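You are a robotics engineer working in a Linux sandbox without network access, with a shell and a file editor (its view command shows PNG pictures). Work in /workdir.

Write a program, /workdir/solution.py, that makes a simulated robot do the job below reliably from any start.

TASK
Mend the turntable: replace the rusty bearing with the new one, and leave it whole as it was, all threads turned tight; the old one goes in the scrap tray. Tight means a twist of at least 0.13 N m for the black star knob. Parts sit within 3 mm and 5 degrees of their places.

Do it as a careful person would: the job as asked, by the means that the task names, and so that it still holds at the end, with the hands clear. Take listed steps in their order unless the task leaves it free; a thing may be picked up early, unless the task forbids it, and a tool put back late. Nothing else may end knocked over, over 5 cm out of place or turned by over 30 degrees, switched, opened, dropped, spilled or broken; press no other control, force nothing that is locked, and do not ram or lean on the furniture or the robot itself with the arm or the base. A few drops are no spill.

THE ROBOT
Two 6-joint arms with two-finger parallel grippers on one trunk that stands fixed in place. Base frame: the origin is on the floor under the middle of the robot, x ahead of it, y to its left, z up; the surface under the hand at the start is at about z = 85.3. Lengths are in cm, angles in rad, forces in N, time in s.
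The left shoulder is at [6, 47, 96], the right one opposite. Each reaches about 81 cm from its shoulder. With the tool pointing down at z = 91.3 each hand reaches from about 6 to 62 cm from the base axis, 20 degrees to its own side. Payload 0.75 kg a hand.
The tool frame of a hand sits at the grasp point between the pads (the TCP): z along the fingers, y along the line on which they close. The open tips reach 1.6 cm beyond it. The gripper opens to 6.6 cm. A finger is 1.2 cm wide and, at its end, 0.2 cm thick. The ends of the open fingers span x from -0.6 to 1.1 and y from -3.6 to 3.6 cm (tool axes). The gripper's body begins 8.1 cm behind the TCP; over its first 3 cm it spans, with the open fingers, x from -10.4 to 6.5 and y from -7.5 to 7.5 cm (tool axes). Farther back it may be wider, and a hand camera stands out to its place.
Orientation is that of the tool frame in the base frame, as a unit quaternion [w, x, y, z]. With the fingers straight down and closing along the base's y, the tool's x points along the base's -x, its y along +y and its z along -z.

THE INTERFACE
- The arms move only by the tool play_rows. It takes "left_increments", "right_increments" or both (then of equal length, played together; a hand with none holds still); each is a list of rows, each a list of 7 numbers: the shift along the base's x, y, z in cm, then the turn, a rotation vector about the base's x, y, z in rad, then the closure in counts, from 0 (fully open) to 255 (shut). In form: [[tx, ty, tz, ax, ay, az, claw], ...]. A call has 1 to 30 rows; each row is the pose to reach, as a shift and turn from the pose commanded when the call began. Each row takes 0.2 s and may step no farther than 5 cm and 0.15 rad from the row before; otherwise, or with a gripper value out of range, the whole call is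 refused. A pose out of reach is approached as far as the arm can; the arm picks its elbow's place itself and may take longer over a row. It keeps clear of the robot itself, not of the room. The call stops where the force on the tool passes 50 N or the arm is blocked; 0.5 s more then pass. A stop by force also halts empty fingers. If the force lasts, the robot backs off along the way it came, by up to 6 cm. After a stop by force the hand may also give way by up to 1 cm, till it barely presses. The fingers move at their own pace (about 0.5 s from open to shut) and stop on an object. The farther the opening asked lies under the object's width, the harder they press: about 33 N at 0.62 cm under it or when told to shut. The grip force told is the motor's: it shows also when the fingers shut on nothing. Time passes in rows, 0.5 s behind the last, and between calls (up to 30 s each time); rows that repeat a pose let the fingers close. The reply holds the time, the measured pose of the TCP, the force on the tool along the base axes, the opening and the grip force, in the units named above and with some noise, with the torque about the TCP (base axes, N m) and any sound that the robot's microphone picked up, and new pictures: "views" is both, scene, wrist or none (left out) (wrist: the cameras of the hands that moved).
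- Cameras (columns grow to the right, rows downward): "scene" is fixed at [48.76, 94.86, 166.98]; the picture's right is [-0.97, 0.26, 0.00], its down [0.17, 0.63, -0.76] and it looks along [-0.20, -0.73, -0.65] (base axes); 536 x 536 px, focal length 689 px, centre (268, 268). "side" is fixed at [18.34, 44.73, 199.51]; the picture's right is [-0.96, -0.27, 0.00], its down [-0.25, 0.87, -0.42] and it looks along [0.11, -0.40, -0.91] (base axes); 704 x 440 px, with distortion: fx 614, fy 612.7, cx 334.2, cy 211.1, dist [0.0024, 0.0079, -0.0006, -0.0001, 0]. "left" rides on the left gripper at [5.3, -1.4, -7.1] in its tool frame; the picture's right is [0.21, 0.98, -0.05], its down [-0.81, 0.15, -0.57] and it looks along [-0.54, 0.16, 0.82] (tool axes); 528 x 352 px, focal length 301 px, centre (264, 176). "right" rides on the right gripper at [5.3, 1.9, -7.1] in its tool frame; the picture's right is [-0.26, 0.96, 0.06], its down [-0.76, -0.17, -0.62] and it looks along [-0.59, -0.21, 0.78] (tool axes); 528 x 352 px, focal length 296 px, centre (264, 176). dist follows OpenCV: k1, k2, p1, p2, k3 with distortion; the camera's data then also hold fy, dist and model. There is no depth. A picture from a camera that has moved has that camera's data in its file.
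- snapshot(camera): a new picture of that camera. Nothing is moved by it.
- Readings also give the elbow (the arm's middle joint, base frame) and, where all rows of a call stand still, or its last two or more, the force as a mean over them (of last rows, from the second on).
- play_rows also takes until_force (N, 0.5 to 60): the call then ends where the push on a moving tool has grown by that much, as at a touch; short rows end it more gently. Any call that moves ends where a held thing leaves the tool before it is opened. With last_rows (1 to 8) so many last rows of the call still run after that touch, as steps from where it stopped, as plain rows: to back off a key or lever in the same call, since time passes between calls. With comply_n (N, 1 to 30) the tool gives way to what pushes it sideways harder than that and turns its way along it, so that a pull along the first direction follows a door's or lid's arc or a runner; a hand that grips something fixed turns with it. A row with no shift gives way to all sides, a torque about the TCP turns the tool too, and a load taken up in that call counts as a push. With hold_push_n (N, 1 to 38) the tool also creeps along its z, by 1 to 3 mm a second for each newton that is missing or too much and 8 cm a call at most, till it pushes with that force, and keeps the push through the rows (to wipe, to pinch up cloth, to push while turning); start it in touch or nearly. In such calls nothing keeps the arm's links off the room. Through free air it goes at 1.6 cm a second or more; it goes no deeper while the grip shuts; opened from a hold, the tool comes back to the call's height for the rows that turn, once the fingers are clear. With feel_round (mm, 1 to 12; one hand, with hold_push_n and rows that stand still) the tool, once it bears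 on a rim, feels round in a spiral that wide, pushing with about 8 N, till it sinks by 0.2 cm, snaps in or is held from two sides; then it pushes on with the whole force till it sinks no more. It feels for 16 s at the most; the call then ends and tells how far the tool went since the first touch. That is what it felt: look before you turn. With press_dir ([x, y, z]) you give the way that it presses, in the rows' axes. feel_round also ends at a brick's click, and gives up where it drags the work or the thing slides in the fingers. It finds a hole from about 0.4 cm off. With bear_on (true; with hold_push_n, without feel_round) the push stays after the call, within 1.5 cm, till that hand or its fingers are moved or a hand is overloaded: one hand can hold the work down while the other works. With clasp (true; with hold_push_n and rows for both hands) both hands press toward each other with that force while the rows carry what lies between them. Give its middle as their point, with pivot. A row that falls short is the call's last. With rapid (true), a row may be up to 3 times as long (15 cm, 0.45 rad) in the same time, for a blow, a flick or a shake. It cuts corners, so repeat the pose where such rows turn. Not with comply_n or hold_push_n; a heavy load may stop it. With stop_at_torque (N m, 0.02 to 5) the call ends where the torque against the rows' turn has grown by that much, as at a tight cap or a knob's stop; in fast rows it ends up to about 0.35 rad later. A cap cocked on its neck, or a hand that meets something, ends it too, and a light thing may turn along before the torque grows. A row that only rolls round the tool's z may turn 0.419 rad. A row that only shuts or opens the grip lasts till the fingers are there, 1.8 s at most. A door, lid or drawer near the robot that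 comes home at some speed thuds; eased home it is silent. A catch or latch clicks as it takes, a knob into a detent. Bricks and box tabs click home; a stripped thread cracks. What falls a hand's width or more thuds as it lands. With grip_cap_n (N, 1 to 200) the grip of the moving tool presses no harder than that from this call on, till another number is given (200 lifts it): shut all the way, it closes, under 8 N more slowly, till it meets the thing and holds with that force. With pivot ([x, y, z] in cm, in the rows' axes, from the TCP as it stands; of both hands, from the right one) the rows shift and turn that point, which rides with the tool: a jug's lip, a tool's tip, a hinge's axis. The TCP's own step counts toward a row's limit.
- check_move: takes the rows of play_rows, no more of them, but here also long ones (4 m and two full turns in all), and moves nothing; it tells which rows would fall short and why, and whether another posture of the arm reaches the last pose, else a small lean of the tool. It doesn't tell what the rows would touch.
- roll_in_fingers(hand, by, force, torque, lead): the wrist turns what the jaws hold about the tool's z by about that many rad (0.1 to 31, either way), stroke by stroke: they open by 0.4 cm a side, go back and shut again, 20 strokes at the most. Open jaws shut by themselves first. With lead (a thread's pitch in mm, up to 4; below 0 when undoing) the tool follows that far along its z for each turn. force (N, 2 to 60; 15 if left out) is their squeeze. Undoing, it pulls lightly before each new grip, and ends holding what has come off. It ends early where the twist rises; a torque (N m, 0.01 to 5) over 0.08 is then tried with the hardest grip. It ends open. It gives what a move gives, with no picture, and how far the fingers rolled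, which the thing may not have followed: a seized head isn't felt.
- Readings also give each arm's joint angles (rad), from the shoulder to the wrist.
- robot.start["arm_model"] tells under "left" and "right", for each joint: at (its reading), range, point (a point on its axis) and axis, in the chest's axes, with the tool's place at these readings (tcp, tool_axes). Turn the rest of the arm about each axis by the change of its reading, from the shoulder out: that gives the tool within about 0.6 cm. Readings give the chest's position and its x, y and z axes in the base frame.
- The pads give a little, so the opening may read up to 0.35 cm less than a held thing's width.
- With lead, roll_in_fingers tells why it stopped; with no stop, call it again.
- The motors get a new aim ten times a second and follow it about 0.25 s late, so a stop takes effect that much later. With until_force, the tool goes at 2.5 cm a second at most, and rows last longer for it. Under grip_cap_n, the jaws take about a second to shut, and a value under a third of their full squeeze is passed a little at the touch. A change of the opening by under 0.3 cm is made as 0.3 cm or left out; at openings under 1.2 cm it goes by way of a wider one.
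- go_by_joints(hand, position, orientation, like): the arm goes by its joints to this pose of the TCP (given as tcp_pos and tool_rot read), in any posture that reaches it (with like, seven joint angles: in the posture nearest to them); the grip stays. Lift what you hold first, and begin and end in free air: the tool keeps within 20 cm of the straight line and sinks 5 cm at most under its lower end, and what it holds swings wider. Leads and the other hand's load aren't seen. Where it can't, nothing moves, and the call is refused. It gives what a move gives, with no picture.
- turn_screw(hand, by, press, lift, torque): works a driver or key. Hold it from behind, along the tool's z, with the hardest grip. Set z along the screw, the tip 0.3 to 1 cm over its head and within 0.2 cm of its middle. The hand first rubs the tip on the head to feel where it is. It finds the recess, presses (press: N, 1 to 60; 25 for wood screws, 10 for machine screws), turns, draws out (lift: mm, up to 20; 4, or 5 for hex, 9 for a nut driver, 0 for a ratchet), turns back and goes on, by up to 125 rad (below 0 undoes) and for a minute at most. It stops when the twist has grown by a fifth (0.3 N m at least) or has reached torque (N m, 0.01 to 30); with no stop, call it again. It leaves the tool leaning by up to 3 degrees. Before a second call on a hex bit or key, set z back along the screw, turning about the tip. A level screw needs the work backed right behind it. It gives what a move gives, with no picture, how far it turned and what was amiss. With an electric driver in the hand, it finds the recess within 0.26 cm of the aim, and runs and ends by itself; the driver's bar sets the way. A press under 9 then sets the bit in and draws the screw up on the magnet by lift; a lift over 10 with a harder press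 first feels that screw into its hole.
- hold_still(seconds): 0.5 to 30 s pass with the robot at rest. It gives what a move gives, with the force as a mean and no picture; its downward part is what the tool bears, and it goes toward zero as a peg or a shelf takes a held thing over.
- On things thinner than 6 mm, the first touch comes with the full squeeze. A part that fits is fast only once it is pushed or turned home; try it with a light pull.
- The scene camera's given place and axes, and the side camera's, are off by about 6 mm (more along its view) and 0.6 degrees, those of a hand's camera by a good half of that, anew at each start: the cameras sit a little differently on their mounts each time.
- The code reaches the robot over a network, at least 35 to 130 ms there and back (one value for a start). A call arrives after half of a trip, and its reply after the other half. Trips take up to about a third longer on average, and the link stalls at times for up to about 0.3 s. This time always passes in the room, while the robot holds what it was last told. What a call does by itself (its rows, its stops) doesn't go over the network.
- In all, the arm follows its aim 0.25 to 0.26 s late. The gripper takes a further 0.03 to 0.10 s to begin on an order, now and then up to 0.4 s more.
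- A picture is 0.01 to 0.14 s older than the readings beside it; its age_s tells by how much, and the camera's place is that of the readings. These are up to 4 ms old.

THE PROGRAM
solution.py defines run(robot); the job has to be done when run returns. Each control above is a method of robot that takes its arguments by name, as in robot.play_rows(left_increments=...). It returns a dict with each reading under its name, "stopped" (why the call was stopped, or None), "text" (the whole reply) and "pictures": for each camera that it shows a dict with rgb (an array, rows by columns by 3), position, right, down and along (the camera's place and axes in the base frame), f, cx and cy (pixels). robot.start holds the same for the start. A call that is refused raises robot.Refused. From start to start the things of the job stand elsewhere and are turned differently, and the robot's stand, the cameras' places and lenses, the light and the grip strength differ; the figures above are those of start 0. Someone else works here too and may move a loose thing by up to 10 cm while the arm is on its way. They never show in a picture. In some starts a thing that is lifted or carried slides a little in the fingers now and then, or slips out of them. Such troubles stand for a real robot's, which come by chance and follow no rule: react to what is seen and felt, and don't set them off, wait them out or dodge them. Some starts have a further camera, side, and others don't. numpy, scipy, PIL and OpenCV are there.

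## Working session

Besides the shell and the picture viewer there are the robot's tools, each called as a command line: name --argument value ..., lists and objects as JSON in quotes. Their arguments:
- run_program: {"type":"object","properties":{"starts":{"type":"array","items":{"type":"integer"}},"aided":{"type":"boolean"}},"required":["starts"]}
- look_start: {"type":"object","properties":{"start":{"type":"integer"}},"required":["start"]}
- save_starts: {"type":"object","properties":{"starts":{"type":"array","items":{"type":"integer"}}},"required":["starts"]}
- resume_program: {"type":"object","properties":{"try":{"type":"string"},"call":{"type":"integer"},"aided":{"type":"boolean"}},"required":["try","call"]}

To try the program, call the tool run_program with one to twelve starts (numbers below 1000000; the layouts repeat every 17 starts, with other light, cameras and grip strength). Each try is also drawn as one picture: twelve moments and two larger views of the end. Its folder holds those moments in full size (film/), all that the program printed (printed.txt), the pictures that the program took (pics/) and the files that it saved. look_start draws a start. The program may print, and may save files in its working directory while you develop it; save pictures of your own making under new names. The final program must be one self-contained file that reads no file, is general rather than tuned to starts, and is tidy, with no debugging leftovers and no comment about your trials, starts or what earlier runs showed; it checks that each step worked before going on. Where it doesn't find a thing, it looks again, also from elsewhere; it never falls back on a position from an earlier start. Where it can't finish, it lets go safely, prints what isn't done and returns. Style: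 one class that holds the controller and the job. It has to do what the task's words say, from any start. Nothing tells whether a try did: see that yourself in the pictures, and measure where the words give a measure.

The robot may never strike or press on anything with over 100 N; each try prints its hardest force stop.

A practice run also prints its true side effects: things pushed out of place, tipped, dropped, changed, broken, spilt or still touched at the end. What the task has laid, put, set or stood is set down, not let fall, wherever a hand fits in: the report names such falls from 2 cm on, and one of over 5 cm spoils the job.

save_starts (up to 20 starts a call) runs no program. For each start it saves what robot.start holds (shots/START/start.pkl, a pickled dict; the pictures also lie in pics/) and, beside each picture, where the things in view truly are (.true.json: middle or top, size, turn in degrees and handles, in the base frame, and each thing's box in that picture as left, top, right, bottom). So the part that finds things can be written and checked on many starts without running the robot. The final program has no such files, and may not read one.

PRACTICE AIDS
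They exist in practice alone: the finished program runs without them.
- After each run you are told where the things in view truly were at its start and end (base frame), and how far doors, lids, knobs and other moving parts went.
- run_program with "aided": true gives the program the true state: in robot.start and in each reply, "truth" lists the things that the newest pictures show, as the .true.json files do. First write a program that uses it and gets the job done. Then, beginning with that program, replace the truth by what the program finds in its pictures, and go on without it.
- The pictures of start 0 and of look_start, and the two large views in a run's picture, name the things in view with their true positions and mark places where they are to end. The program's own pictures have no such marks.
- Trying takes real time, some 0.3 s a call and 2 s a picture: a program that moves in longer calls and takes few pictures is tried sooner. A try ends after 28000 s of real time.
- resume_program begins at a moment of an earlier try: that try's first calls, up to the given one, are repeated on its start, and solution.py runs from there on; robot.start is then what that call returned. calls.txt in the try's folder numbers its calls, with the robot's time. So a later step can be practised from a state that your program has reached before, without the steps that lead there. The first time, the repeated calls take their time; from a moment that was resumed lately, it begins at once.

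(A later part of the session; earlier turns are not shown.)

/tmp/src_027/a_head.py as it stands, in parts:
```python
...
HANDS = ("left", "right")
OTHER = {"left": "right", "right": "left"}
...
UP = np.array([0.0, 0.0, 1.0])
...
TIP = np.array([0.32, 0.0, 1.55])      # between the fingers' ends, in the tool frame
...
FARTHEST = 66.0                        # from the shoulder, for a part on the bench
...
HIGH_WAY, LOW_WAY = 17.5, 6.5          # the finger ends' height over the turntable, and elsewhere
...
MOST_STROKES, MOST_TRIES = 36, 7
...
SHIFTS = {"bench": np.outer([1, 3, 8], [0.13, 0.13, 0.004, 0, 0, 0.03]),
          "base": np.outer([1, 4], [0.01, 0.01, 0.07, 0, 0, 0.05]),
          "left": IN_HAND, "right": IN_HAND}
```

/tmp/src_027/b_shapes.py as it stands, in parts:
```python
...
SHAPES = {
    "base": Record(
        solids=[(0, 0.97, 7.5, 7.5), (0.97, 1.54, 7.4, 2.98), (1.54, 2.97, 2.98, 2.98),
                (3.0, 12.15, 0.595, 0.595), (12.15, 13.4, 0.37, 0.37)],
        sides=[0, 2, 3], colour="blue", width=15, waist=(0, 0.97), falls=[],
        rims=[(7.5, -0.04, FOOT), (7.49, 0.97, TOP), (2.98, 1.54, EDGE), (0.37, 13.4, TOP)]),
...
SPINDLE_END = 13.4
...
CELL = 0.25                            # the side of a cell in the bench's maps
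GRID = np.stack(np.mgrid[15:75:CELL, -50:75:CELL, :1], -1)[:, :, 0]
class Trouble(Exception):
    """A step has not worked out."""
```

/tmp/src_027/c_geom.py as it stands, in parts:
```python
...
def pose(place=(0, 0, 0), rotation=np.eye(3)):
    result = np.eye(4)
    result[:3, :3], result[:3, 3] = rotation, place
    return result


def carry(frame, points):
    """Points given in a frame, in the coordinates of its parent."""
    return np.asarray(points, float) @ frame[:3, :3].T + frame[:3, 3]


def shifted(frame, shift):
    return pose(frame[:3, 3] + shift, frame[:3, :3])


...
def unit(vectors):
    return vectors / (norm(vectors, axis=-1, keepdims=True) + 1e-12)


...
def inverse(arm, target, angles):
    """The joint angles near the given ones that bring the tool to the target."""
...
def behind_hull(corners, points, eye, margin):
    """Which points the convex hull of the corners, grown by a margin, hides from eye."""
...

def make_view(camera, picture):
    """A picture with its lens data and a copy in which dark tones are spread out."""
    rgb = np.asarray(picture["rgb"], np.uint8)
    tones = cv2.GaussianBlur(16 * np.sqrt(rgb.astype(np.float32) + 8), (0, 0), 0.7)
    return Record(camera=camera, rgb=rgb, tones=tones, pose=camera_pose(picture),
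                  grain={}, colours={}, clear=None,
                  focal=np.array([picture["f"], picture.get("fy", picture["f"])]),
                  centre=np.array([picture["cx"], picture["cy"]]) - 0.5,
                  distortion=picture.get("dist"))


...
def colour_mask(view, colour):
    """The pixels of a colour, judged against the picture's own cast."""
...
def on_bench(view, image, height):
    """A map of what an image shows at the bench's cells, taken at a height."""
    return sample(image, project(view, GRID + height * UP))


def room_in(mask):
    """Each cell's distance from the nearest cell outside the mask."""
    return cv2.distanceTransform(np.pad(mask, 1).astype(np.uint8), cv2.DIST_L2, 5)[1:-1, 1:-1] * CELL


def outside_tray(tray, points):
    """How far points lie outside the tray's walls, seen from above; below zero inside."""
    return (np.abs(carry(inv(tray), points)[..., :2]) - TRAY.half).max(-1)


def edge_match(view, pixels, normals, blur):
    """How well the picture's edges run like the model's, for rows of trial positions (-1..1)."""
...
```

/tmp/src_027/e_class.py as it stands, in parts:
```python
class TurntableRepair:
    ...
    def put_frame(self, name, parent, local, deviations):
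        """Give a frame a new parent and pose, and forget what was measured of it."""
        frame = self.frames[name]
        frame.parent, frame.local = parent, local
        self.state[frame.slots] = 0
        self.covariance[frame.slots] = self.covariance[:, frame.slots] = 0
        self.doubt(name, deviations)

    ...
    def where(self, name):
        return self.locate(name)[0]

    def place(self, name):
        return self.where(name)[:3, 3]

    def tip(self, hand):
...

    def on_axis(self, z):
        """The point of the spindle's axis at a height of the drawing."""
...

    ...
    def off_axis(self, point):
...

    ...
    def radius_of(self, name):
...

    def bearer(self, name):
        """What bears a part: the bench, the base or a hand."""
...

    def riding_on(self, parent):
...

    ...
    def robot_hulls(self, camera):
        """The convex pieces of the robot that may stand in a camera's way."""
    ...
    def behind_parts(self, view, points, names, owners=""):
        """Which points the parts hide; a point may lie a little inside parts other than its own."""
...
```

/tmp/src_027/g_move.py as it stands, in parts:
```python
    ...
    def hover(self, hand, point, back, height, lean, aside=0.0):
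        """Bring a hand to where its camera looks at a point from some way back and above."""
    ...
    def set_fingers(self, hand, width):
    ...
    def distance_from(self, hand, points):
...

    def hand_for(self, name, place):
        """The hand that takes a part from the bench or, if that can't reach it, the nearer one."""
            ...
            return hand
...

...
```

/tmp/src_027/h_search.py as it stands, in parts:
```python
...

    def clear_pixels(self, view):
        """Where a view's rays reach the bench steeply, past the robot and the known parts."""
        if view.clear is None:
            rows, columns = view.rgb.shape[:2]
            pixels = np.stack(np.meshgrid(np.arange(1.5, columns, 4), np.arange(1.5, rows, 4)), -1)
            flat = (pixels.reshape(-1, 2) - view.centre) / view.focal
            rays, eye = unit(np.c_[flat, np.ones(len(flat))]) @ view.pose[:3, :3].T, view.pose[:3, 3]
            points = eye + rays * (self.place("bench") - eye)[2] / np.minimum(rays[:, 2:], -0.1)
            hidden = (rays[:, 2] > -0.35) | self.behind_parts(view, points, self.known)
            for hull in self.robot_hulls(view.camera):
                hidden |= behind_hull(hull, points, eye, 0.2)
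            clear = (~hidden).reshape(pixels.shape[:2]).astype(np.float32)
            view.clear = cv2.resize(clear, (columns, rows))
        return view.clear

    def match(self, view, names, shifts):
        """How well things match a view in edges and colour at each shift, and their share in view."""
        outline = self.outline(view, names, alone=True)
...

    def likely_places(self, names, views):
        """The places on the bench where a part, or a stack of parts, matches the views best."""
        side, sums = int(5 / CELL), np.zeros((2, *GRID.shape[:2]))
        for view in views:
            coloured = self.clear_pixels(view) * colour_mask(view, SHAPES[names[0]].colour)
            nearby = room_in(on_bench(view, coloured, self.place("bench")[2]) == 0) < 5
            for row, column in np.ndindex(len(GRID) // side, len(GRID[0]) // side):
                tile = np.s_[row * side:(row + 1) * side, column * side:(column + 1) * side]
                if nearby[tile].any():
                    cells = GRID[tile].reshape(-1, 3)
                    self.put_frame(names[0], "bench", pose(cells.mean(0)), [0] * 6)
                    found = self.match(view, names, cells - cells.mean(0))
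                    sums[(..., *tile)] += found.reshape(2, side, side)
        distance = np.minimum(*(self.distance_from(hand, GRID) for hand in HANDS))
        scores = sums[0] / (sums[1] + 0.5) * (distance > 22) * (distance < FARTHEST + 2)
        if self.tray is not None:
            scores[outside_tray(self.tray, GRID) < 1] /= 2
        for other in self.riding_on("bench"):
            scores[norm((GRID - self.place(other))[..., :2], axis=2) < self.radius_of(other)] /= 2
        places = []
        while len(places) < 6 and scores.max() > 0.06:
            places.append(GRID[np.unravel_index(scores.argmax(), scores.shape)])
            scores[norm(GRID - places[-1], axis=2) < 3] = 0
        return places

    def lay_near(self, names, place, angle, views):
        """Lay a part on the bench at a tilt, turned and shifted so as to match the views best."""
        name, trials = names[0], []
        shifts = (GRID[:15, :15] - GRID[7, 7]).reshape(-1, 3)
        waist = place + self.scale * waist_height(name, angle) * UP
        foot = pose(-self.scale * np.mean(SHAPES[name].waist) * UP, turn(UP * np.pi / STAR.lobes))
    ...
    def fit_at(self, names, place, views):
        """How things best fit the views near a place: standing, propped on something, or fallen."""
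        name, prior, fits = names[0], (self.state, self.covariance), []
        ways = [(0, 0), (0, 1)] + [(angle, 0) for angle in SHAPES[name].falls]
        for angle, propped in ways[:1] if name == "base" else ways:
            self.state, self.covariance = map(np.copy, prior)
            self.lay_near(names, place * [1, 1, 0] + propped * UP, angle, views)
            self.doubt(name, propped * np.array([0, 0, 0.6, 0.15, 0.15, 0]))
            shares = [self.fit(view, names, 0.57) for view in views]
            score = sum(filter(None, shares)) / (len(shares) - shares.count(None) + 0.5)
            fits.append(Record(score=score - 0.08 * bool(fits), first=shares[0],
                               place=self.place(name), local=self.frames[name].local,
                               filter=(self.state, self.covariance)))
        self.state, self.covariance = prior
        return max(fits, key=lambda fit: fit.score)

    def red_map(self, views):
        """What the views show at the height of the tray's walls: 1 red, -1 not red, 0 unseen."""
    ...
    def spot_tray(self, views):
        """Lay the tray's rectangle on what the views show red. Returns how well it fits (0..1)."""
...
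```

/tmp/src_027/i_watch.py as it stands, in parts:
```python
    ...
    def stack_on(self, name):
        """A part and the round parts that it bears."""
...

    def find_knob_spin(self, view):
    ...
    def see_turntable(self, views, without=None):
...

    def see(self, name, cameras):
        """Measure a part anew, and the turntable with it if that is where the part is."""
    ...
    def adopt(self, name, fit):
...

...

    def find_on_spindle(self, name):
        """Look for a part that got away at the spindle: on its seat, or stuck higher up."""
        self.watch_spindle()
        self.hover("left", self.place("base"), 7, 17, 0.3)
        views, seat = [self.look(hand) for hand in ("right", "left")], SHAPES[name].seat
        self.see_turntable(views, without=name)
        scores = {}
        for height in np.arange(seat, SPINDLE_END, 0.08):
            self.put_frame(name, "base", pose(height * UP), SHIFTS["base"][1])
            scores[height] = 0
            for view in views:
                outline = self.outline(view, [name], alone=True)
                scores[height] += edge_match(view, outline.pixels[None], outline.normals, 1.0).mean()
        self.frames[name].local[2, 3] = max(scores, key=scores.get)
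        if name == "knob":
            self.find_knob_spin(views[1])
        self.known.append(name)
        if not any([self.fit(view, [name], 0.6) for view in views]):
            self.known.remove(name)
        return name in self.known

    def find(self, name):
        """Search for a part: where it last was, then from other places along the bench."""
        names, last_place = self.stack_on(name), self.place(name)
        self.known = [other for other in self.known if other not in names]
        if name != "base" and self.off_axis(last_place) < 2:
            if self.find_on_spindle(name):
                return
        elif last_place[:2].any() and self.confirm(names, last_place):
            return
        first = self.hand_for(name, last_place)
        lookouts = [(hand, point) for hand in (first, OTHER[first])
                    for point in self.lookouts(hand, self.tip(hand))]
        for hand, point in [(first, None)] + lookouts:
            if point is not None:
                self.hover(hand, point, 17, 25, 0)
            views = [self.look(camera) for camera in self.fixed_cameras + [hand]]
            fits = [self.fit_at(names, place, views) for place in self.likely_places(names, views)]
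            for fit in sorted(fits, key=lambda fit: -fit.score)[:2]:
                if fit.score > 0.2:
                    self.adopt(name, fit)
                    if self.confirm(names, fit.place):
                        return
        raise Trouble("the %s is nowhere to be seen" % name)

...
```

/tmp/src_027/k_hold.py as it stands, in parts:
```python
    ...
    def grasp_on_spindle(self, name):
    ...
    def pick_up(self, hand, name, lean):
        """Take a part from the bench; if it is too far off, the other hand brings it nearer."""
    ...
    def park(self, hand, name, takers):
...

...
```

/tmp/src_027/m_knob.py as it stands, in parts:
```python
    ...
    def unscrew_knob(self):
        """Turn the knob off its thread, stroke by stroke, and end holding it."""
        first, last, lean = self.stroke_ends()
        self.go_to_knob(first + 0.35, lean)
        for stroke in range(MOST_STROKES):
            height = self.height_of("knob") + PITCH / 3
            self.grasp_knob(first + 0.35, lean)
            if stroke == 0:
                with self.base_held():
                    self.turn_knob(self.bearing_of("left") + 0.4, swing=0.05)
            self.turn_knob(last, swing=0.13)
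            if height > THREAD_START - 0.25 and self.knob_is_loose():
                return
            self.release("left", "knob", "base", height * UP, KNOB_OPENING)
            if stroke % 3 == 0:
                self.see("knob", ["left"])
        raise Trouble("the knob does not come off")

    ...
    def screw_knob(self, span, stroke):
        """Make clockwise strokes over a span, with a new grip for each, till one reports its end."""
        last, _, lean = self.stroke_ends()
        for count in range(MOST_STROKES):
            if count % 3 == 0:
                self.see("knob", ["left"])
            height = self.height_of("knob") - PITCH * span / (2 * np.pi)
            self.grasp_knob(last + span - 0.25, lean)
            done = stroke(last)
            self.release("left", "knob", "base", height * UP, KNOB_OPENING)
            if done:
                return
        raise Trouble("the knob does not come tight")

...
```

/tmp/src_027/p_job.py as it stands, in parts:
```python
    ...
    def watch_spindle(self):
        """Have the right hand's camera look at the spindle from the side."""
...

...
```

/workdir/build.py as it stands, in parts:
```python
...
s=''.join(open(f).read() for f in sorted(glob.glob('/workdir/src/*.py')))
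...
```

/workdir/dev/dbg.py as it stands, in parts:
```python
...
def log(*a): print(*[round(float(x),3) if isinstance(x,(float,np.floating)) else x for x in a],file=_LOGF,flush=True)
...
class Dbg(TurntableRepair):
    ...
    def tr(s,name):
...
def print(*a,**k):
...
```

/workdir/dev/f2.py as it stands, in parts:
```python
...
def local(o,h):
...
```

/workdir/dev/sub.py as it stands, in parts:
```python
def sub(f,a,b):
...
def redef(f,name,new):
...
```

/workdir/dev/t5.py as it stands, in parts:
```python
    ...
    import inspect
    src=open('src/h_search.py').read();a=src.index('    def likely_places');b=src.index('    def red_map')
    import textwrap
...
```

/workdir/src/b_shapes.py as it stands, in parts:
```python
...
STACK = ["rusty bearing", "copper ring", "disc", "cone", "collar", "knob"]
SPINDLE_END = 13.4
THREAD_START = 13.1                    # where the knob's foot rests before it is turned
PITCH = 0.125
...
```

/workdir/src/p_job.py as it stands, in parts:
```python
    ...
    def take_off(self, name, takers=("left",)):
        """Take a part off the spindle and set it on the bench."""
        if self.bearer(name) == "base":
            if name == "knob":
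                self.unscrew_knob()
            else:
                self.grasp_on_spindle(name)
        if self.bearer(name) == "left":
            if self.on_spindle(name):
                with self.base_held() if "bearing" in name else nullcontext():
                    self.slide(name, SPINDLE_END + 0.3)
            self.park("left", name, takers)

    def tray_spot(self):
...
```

```bash
cd /workdir && grep -n "self.look(" src/*.py | cut -c1-170; cat dev/t7.py | head -50; cat dev/lib.py
```

```text
src/i_watch.py:40:        views = [self.look(camera) for camera in cameras]
src/i_watch.py:62:        fit = self.fit_at(names, place, [self.look(camera) for camera in [hand] + self.fixed_cameras])
src/i_watch.py:72:        views, seat = [self.look(hand) for hand in ("right", "left")], SHAPES[name].seat
src/i_watch.py:104:            views = [self.look(camera) for camera in self.fixed_cameras + [hand]]
src/i_watch.py:115:        evidence = self.red_map([self.look(camera) for camera in self.fixed_cameras + ["right"]])
src/i_watch.py:123:            if self.spot_tray([self.look(camera) for camera in self.fixed_cameras + ["right"]]) > 0.3:
src/i_watch.py:125:                view = self.look("right")
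src/k_hold.py:70:        self.follow([name], [self.look("left")])
src/k_hold.py:200:        self.follow([name], [self.look(hand)])
src/p_job.py:12:            view = self.look(hand)
src/p_job.py:24:            self.map_bare_bench(self.look("left"))
src/p_job.py:26:            self.map_bare_bench(self.look(camera))
__name__='x';exec(open('/workdir/dev/t5.py').read())
def go(d,n,name,skip):
    s=ck(d+'/ck_%d.pkl'%n);F=sorted(glob.glob(d+'/pics/*.png'),key=lambda f:int(os.path.basename(f).split('_')[0]))
    C=[c[0] for c in pickle.load(open(d+'/calls.pkl','rb')) if c[2].get('camera')=='scene']
    i=[k for k,f in enumerate(F) if 'scene' in f][1+sum(c<n for c in C)+skip]
    V=[pic(s,f) for f in F[i:i+1+len(s.fixed_cameras)]];t=time.time()
    names=s.stack_on(name);s.known=[k for k in s.known if k not in names]
    P=s.likely_places(names,V);t1=time.time()
    R=[s.fit_at(names,p,V) for p in P]
    print(d[-7:],*['%s %.2f t%.0f|'%(r.place,r.score,np.degrees(tilt(r.local))) for r in R if r.score>0.1],'%.0fs %.0fs'%(t1-t,time.time()-t1))
go('runs/024_start39',441,'knob',0);go('runs/024_start41',456,'knob',0);go('runs/024_start43',491,'knob',0)
for d in sorted(glob.glob('runs/023*'))[:6]: go(d,15,'new bearing',0)
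for d in sorted(glob.glob('runs/023*'))[:3]: go(d,0,'base',0)
import sys,pickle,glob,os,copy,time
exec(''.join(open(f).read() for f in sorted(glob.glob('/workdir/src/*.py'))))
np.set_printoptions(precision=2,suppress=True,linewidth=220)
def ck(f):
    s=TurntableRepair.__new__(TurntableRepair);s.__dict__.update(pickle.load(open(f,'rb'))[1]);return s
def fits(d,which=3,sel=lambda f:True):
    out={}
    for f in pickle.load(open(d+'/fits.pkl','rb')):
        if not sel(f): continue
        s=TurntableRepair.__new__(TurntableRepair);s.__dict__.update(pickle.loads(f[which]));s.random=np.random.default_rng(0)
        v=Record(**f[5],grain={},colours={},clear=None);v.tones=cv2.GaussianBlur(16*np.sqrt(v.rgb.astype(np.float32)+8),(0,0),.7)
        out[f[0]]=(s,v,f[1],f[2])
    return out
def escore(s,v,names,sig=1.0):
    o=s.outline(v,names)
    if len(o.points)<5: return 0
    off,st=find_edges(v,o,4)
    return (np.exp(-off**2/2/sig**2)*np.minimum(st/8,1)).max(1).mean()
def over(s,v,names,k=3,size=None,c=None):
    im=cv2.resize((255*(v.rgb/255.)**.7).astype(np.uint8)[...,::-1],None,fx=k,fy=k,interpolation=cv2.INTER_CUBIC)
    P=s.outline(v,names).pixels
    for u in P: cv2.circle(im,tuple(np.round(((u+.5)*k-.5)*8).astype(int).tolist()),9,(0,255,0),-1,cv2.LINE_AA,3)
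    if size:
        c=(P.mean(0) if c is None else c)*k;im=cv2.getRectSubPix(im,(size,size),(float(c[0]),float(c[1])))
    return im
def mont(ims,cols,f='/workdir/v/a.png'):
    ims=list(ims);h=max(i.shape[0] for i in ims);w=max(i.shape[1] for i in ims)
    ims=[np.pad(i,((0,h-i.shape[0]),(0,w-i.shape[1]),(0,0))) for i in ims];ims+=[ims[0]*0]*(-len(ims)%cols)
    cv2.imwrite(f,np.vstack([np.hstack(ims[i:i+cols]) for i in range(0,len(ims),cols)]))
```

```bash
cd /workdir && diff -rq src /tmp/src_027 && echo same; ls runs | tail -3
```

```text
same
027_start53
027_start54
027_start55
```

```bash
cd /workdir && python3 - <<'E'
import sys;sys.path.insert(0,'dev')
from sub import *
sub('src/c_geom.py','grain={}, colours={}, clear=None,','grain={}, colours={}, clear=None, floor=floor,')
sub('src/c_geom.py','''def make_view(camera, picture):
    """A picture with its lens data and a copy in which dark tones are spread out."""
''','''def make_view(camera, picture, floor=0.0):
    """A picture with its lens data and a copy in which dark tones are spread out.

    floor is the height over the bench at which lost parts are looked for in it.
    """
''')
redef('src/e_class.py','look','''
    def look(self, camera, floor=0.0):
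        """A new picture, with the camera where the filter has it."""
        view = make_view(camera, self.robot.snapshot(camera=camera)["pictures"][camera], floor)
        if camera in HANDS:
            arm, mount = self.arms[camera], self.frames[camera + " camera"].local
            arm.angles = inverse(arm, view.pose @ inv(mount), arm.angles)
        view.pose = self.where(camera + " camera")
        return view

    def views(self, *cameras, floor=0.0):
        return [self.look(camera, floor) for camera in cameras]
''')
redef('src/h_search.py','clear_pixels','''
    def clear_pixels(self, view):
        """Where a view's rays reach its floor steeply, past the robot and the known parts."""
        if view.clear is None:
            rows, columns = view.rgb.shape[:2]
            pixels = np.stack(np.meshgrid(np.arange(1.5, columns, 4), np.arange(1.5, rows, 4)), -1)
            flat = (pixels.reshape(-1, 2) - view.centre) / view.focal
            rays = unit(np.c_[flat, np.ones(len(flat))]) @ view.pose[:3, :3].T
            eye, floor = view.pose[:3, 3], self.place("bench")[2] + view.floor
            points = eye + rays * (floor - eye[2]) / np.minimum(rays[:, 2:], -0.1)
            hidden = (rays[:, 2] > -0.35) | self.behind_parts(view, points, self.known)
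            for hull in self.robot_hulls(view.camera):
                hidden |= behind_hull(hull, points, eye, 0.2)
            clear = (~hidden).reshape(pixels.shape[:2]).astype(np.float32)
            view.clear = cv2.resize(clear, (columns, rows))
        return view.clear
''')
redef('src/h_search.py','likely_places','''
    def likely_places(self, names, views):
        """The places where a part, or a stack of parts, matches the views best."""
        side, sums, floor = int(5 / CELL), np.zeros((2, *GRID.shape[:2])), views[0].floor
        distance = np.minimum(*(self.distance_from(hand, GRID) for hand in HANDS))
        area = (self.off_axis(GRID) < self.radius_of("base") if floor
                else (distance > 22) & (distance < FARTHEST + 2))
        for view in views:
            coloured = self.clear_pixels(view) * colour_mask(view, SHAPES[names[0]].colour)
            nearby = area & (room_in(on_bench(view, coloured, self.place("bench")[2] + floor) == 0) < 5)
            for row, column in np.ndindex(len(GRID) // side, len(GRID[0]) // side):
                tile = np.s_[row * side:(row + 1) * side, column * side:(column + 1) * side]
                if nearby[tile].any():
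                    cells = GRID[tile].reshape(-1, 3) + floor * UP
                    self.put_frame(names[0], "bench", pose(cells.mean(0)), [0] * 6)
                    found = self.match(view, names, cells - cells.mean(0))
                    sums[(..., *tile)] += found.reshape(2, side, side)
        scores = area * sums[0] / (sums[1] + 0.5)
        if self.tray is not None:
            scores[outside_tray(self.tray, GRID) < 1] /= 2
        for other in set(self.riding_on("bench")) - {"base"}:
            scores[norm((GRID - self.place(other))[..., :2], axis=2) < self.radius_of(other)] /= 2
        if "base" in self.known:
            scores[self.off_axis(GRID) < (2.5 if floor else self.radius_of("base"))] /= 2
        places = []
        while len(places) < 6 and scores.max() > 0.06:
            places.append(GRID[np.unravel_index(scores.argmax(), scores.shape)])
            scores[norm(GRID - places[-1], axis=2) < 3] = 0
        return places
''')
sub('src/h_search.py','self.lay_near(names, place * [1, 1, 0] + propped * UP, angle, views)','self.lay_near(names, np.r_[place[:2], max(views[0].floor, propped)], angle, views)')
sub('src/i_watch.py','views = [self.look(camera) for camera in cameras]','views = self.views(*cameras)')
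redef('src/i_watch.py','confirm','''
    def confirm(self, names, place, floor=0.0):
        """Take a close look at a place where a part seems to be."""
        hand = self.hand_for(names[0], place)
        point = np.r_[place[:2], floor] + self.place("bench")
        self.hover(hand, point, *((17, 25, 0) if "base" in names else (5, 11, 0.1)))
        fit = self.fit_at(names, place, self.views(hand, *self.fixed_cameras, floor=floor))
        if fit.first and fit.score > 0.25:
            self.adopt(names[0], fit)
            self.known += names
        return names[0] in self.known

    def search(self, names, views):
        """Go to the places where the views most likely show a part. Returns whether it is found."""
        fits = [self.fit_at(names, place, views) for place in self.likely_places(names, views)]
        for fit in sorted(fits, key=lambda fit: -fit.score)[:2]:
            if fit.score > 0.2:
                self.adopt(names[0], fit)
                if self.confirm(names, fit.place, views[0].floor):
                    return True
        return False
''')
redef('src/i_watch.py','find_on_spindle','''
    def search_spindle(self, name):
        """Look for a part that got away at the spindle: on its seat, or stuck higher up."""
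        self.hover("left", self.place("base"), 7, 17, 0.3)
        self.watch_spindle()
        views, scores = self.views("right", "left"), {}
        self.see_turntable(views, without=name)
        for height in np.arange(SHAPES[name].seat, SPINDLE_END, 0.08):
            self.put_frame(name, "base", pose(height * UP), SHIFTS["base"][1])
            scores[height] = 0
            for view in views:
                outline = self.outline(view, [name], alone=True)
                scores[height] += edge_match(view, outline.pixels[None], outline.normals, 1.0).mean()
        self.frames[name].local[2, 3] = max(scores, key=scores.get)
        if name == "knob":
            self.find_knob_spin(views[1])
        self.known.append(name)
        if not any([self.fit(view, [name], 0.6) for view in views]):
            self.known.remove(name)
        return name in self.known

    def search_turntable(self, name):
        """Look from several sides for a part that has fallen onto the disc or the base's plate."""
        floor = self.scale * (DISC_TOP if "disc" in self.riding_on("base") else PLATE_TOP)
        for aside in (0, -0.8, 0.8):
            self.hover("left", self.place("base"), 4, floor + 14, 0.1, aside)
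            if self.search([name], self.views(*HANDS, *self.fixed_cameras, floor=floor)):
                return True
        return False
''')
redef('src/i_watch.py','find','''
    def find(self, name):
        """Search for a part: where it last was, then from other places along the bench."""
        names, last_place = self.stack_on(name), self.place(name)
        self.known = [other for other in self.known if other not in names]
        if name != "base" and self.off_axis(last_place) < 15:
            if self.search_spindle(name) or self.search_turntable(name):
                return
        elif last_place[:2].any() and self.confirm(names, last_place):
            return
        first = self.hand_for(name, last_place)
        lookouts = [(hand, point) for hand in (first, OTHER[first])
                    for point in self.lookouts(hand, self.tip(hand))]
        for hand, point in [(first, None)] + lookouts:
            if point is not None:
                self.hover(hand, point, 17, 25, 0)
            if self.search(names, self.views(*self.fixed_cameras, hand)):
                return
        self.put_frame(name, "bench", pose(last_place * [1, 1, 0]), [0] * 6)
        raise Trouble("the %s is nowhere to be seen" % name)
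''')
sub('src/i_watch.py','self.red_map([self.look(camera) for camera in self.fixed_cameras + ["right"]])','self.red_map(self.views(*self.fixed_cameras, "right"))')
sub('src/i_watch.py','self.spot_tray([self.look(camera) for camera in self.fixed_cameras + ["right"]])','self.spot_tray(self.views(*self.fixed_cameras, "right"))')
sub('src/a_head.py','SPINDLE_END = 13.4\n','PLATE_TOP, DISC_TOP, SPINDLE_END = 1.45, 6.78, 13.4\n')
sub('src/p_job.py','''                self.grasp_on_spindle(name)
        if self.bearer(name) == "left":
            if self.on_spindle''','''                self.grasp_on_spindle(name)
        elif self.bearer(name) == "bench" and self.off_axis(self.place(name)) < 11:
            hand = self.hand_for(name, self.place(name))
            self.pick_up(hand, name, 0.3)
            self.park(hand, name, {hand, *takers})
        if self.bearer(name) == "left":
            if self.on_spindle''')
sub('src/m_knob.py','''            if stroke % 3 == 0:
                self.see("knob", ["left"])
''','''            self.see("knob", ["left"])
''')
sub('src/m_knob.py','''        for count in range(MOST_STROKES):
            if count % 3 == 0:
                self.see("knob", ["left"])
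''','''        for _ in range(MOST_STROKES):
            self.see("knob", ["left"])
''')
sub('dev/lib.py','clear=None)','clear=None,floor=0.0)')
E
cat > dev/drop.py <<'E'
# dev stress test: open the fingers on purpose during a carry
_tv=Dbg.travel
def tv(s,hand,target,make_way=True):
    H=s.riding_on(hand)
    if not hasattr(s,'plan'):
        s.rr=np.random.default_rng(int(abs(s.robot.start['right_tcp_pos'][0]*1e4+s.robot.start['left_tcp_pos'][1]*100))+SEED)
        P=['collar','knob','cone','copper ring','rusty bearing','new bearing','disc'];w=np.array([3,2,2,2,1,1,1.])
        s.plan=list(s.rr.choice(P,NDROP,replace=False,p=w/w.sum()));log('PLAN',s.plan)
    if H and H[0] in s.plan and hand=='left':
        n=H[0];s.plan.remove(n)
        far=carry(target,TIP) if s.off_axis(s.tip(hand))<5 else s.tip(hand)
        d=s.rr.uniform(2,13);p=s.on_axis(HIGH_WAY)+d*unit((far-s.place('base'))*[1,1,0])
        t=shifted(s.where(hand),p-s.tip(hand));_tv(s,hand,t)
        s.arms[hand].load=0.;s.set_fingers(hand,min(s.arms[hand].width+.8,6.6));s.robot.hold_still(seconds=2);s.look('scene');s.look('left');s.look('right');a=s.tr(n)
        print('DROP',s.robot.n,n,'d %.1f'%d,a.c-np.r_[s.tr('base').p],a.tilt,'age',a.age)
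        s.known.remove(n);s.set_fingers(hand,0);raise Trouble('the %s was dropped'%n)
    _tv(s,hand,target,make_way)
Dbg.travel=tv
SEED=0;NDROP=3;STOP='put_on copper ring'
E
python3 build.py dev/dbg.py dev/mvlog.py dev/drop.py && timeout 400 python3 dev/t7.py 2>&1 | cut -c1-200
```

```text
1837 lines
start39 [54.49 16.76 84.85] 0.70 t59| [ 68.29 -32.76  84.02] 0.39 t0| [58.84 45.93 84.02] 0.57 t0| [ 59.44 -41.24  85.16] 0.32 t0| [33.44 -4.97 85.77] 0.53 t90| 2s 8s
start41 [44.25 28.26 84.95] 0.77 t0| [24.51 -4.   85.78] 0.18 t59| 1s 9s
start43 [47.5  15.15 84.62] 0.76 t0| [ 53.68 -46.31  84.62] 0.39 t0| 1s 8s
start23 [33.97 36.96 84.75] 0.58 t0| [ 68.81 -28.7   84.75] 0.19 t0| 2s 3s
start24 [42.5  36.46 85.14] 0.57 t0| [44.56 -4.81 87.71] 0.18 t90| 2s 3s
start25 [41.31 26.19 84.27] 0.69 t0| [32.33 11.91 85.23] 0.37 t0| 2s 3s
start26 2s 3s
start28 [37.47 28.26 84.25] 0.63 t0| 2s 3s
start29 [ 57.16 -28.3   85.41] 0.17 t0| [35.39 30.6  85.41] 0.53 t0| 2s 3s
start23 [40.97 10.93 85.03] 0.79 t0| [41.13 11.11 85.08] 0.79 t0| 2s 1s
start24 [45.56 13.23 85.26] 0.82 t0| [45.4  13.3  85.32] 0.83 t0| 2s 1s
start25 [47.47  8.53 83.69] 0.79 t0| [47.45  8.57 83.68] 0.79 t0| 2s 1sTraceback (most recent call last):
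  File "<stdin>", line 149, in <module>
  File "/workdir/dev/sub.py", line 2, in sub
    f='/workdir/'+f;s=open(f).read();assert s.count(a)==1,(f,a,s.count(a));open(f,'w').write(s.replace(a,b))
                                            ^^^^^^^^^^^^^
AssertionError: ('/workdir/src/a_head.py', 'SPINDLE_END = 13.4\n', 0)
```

```bash
cd /workdir && python3 - <<'E'
import sys;sys.path.insert(0,'dev')
from sub import *
sub('src/b_shapes.py','SPINDLE_END = 13.4\n','PLATE_TOP, DISC_TOP, SPINDLE_END = 1.45, 6.78, 13.4\n')
sub('src/p_job.py','''                self.grasp_on_spindle(name)
        if self.bearer(name) == "left":
            if self.on_spindle''','''                self.grasp_on_spindle(name)
        elif self.bearer(name) == "bench" and self.off_axis(self.place(name)) < 11:
            hand = self.hand_for(name, self.place(name))
            self.pick_up(hand, name, 0.3)
            self.park(hand, name, {hand, *takers})
        if self.bearer(name) == "left":
            if self.on_spindle''')
sub('src/m_knob.py','''            if stroke % 3 == 0:
                self.see("knob", ["left"])
''','''            self.see("knob", ["left"])
''')
sub('src/m_knob.py','''        for count in range(MOST_STROKES):
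            if count % 3 == 0:
                self.see("knob", ["left"])
''','''        for _ in range(MOST_STROKES):
            self.see("knob", ["left"])
''')
sub('dev/lib.py','clear=None)','clear=None,floor=0.0)')
E
python3 build.py dev/dbg.py dev/mvlog.py dev/drop.py; python3 -m pyflakes solution.py 2>&1 | head; grep -n "def pic" -A6 dev/t5.py | cut -c1-200
```

```text
1839 lines
python3.13: No module named pyflakes
3:def pic(s,f):
4-    j=json.load(open(f[:-4]+'.json'));j['rgb']=cv2.imread(f)[...,::-1];cam=os.path.basename(f)[4:-4]
5-    v=make_view(cam,j)
6-    if cam in HANDS:
7-        arm=s.arms[cam];arm.angles=inverse(arm,v.pose@inv(s.frames[cam+' camera'].local),arm.angles)
8-    v.pose=s.where(cam+' camera');return v
9-if __name__=='__main__':
```

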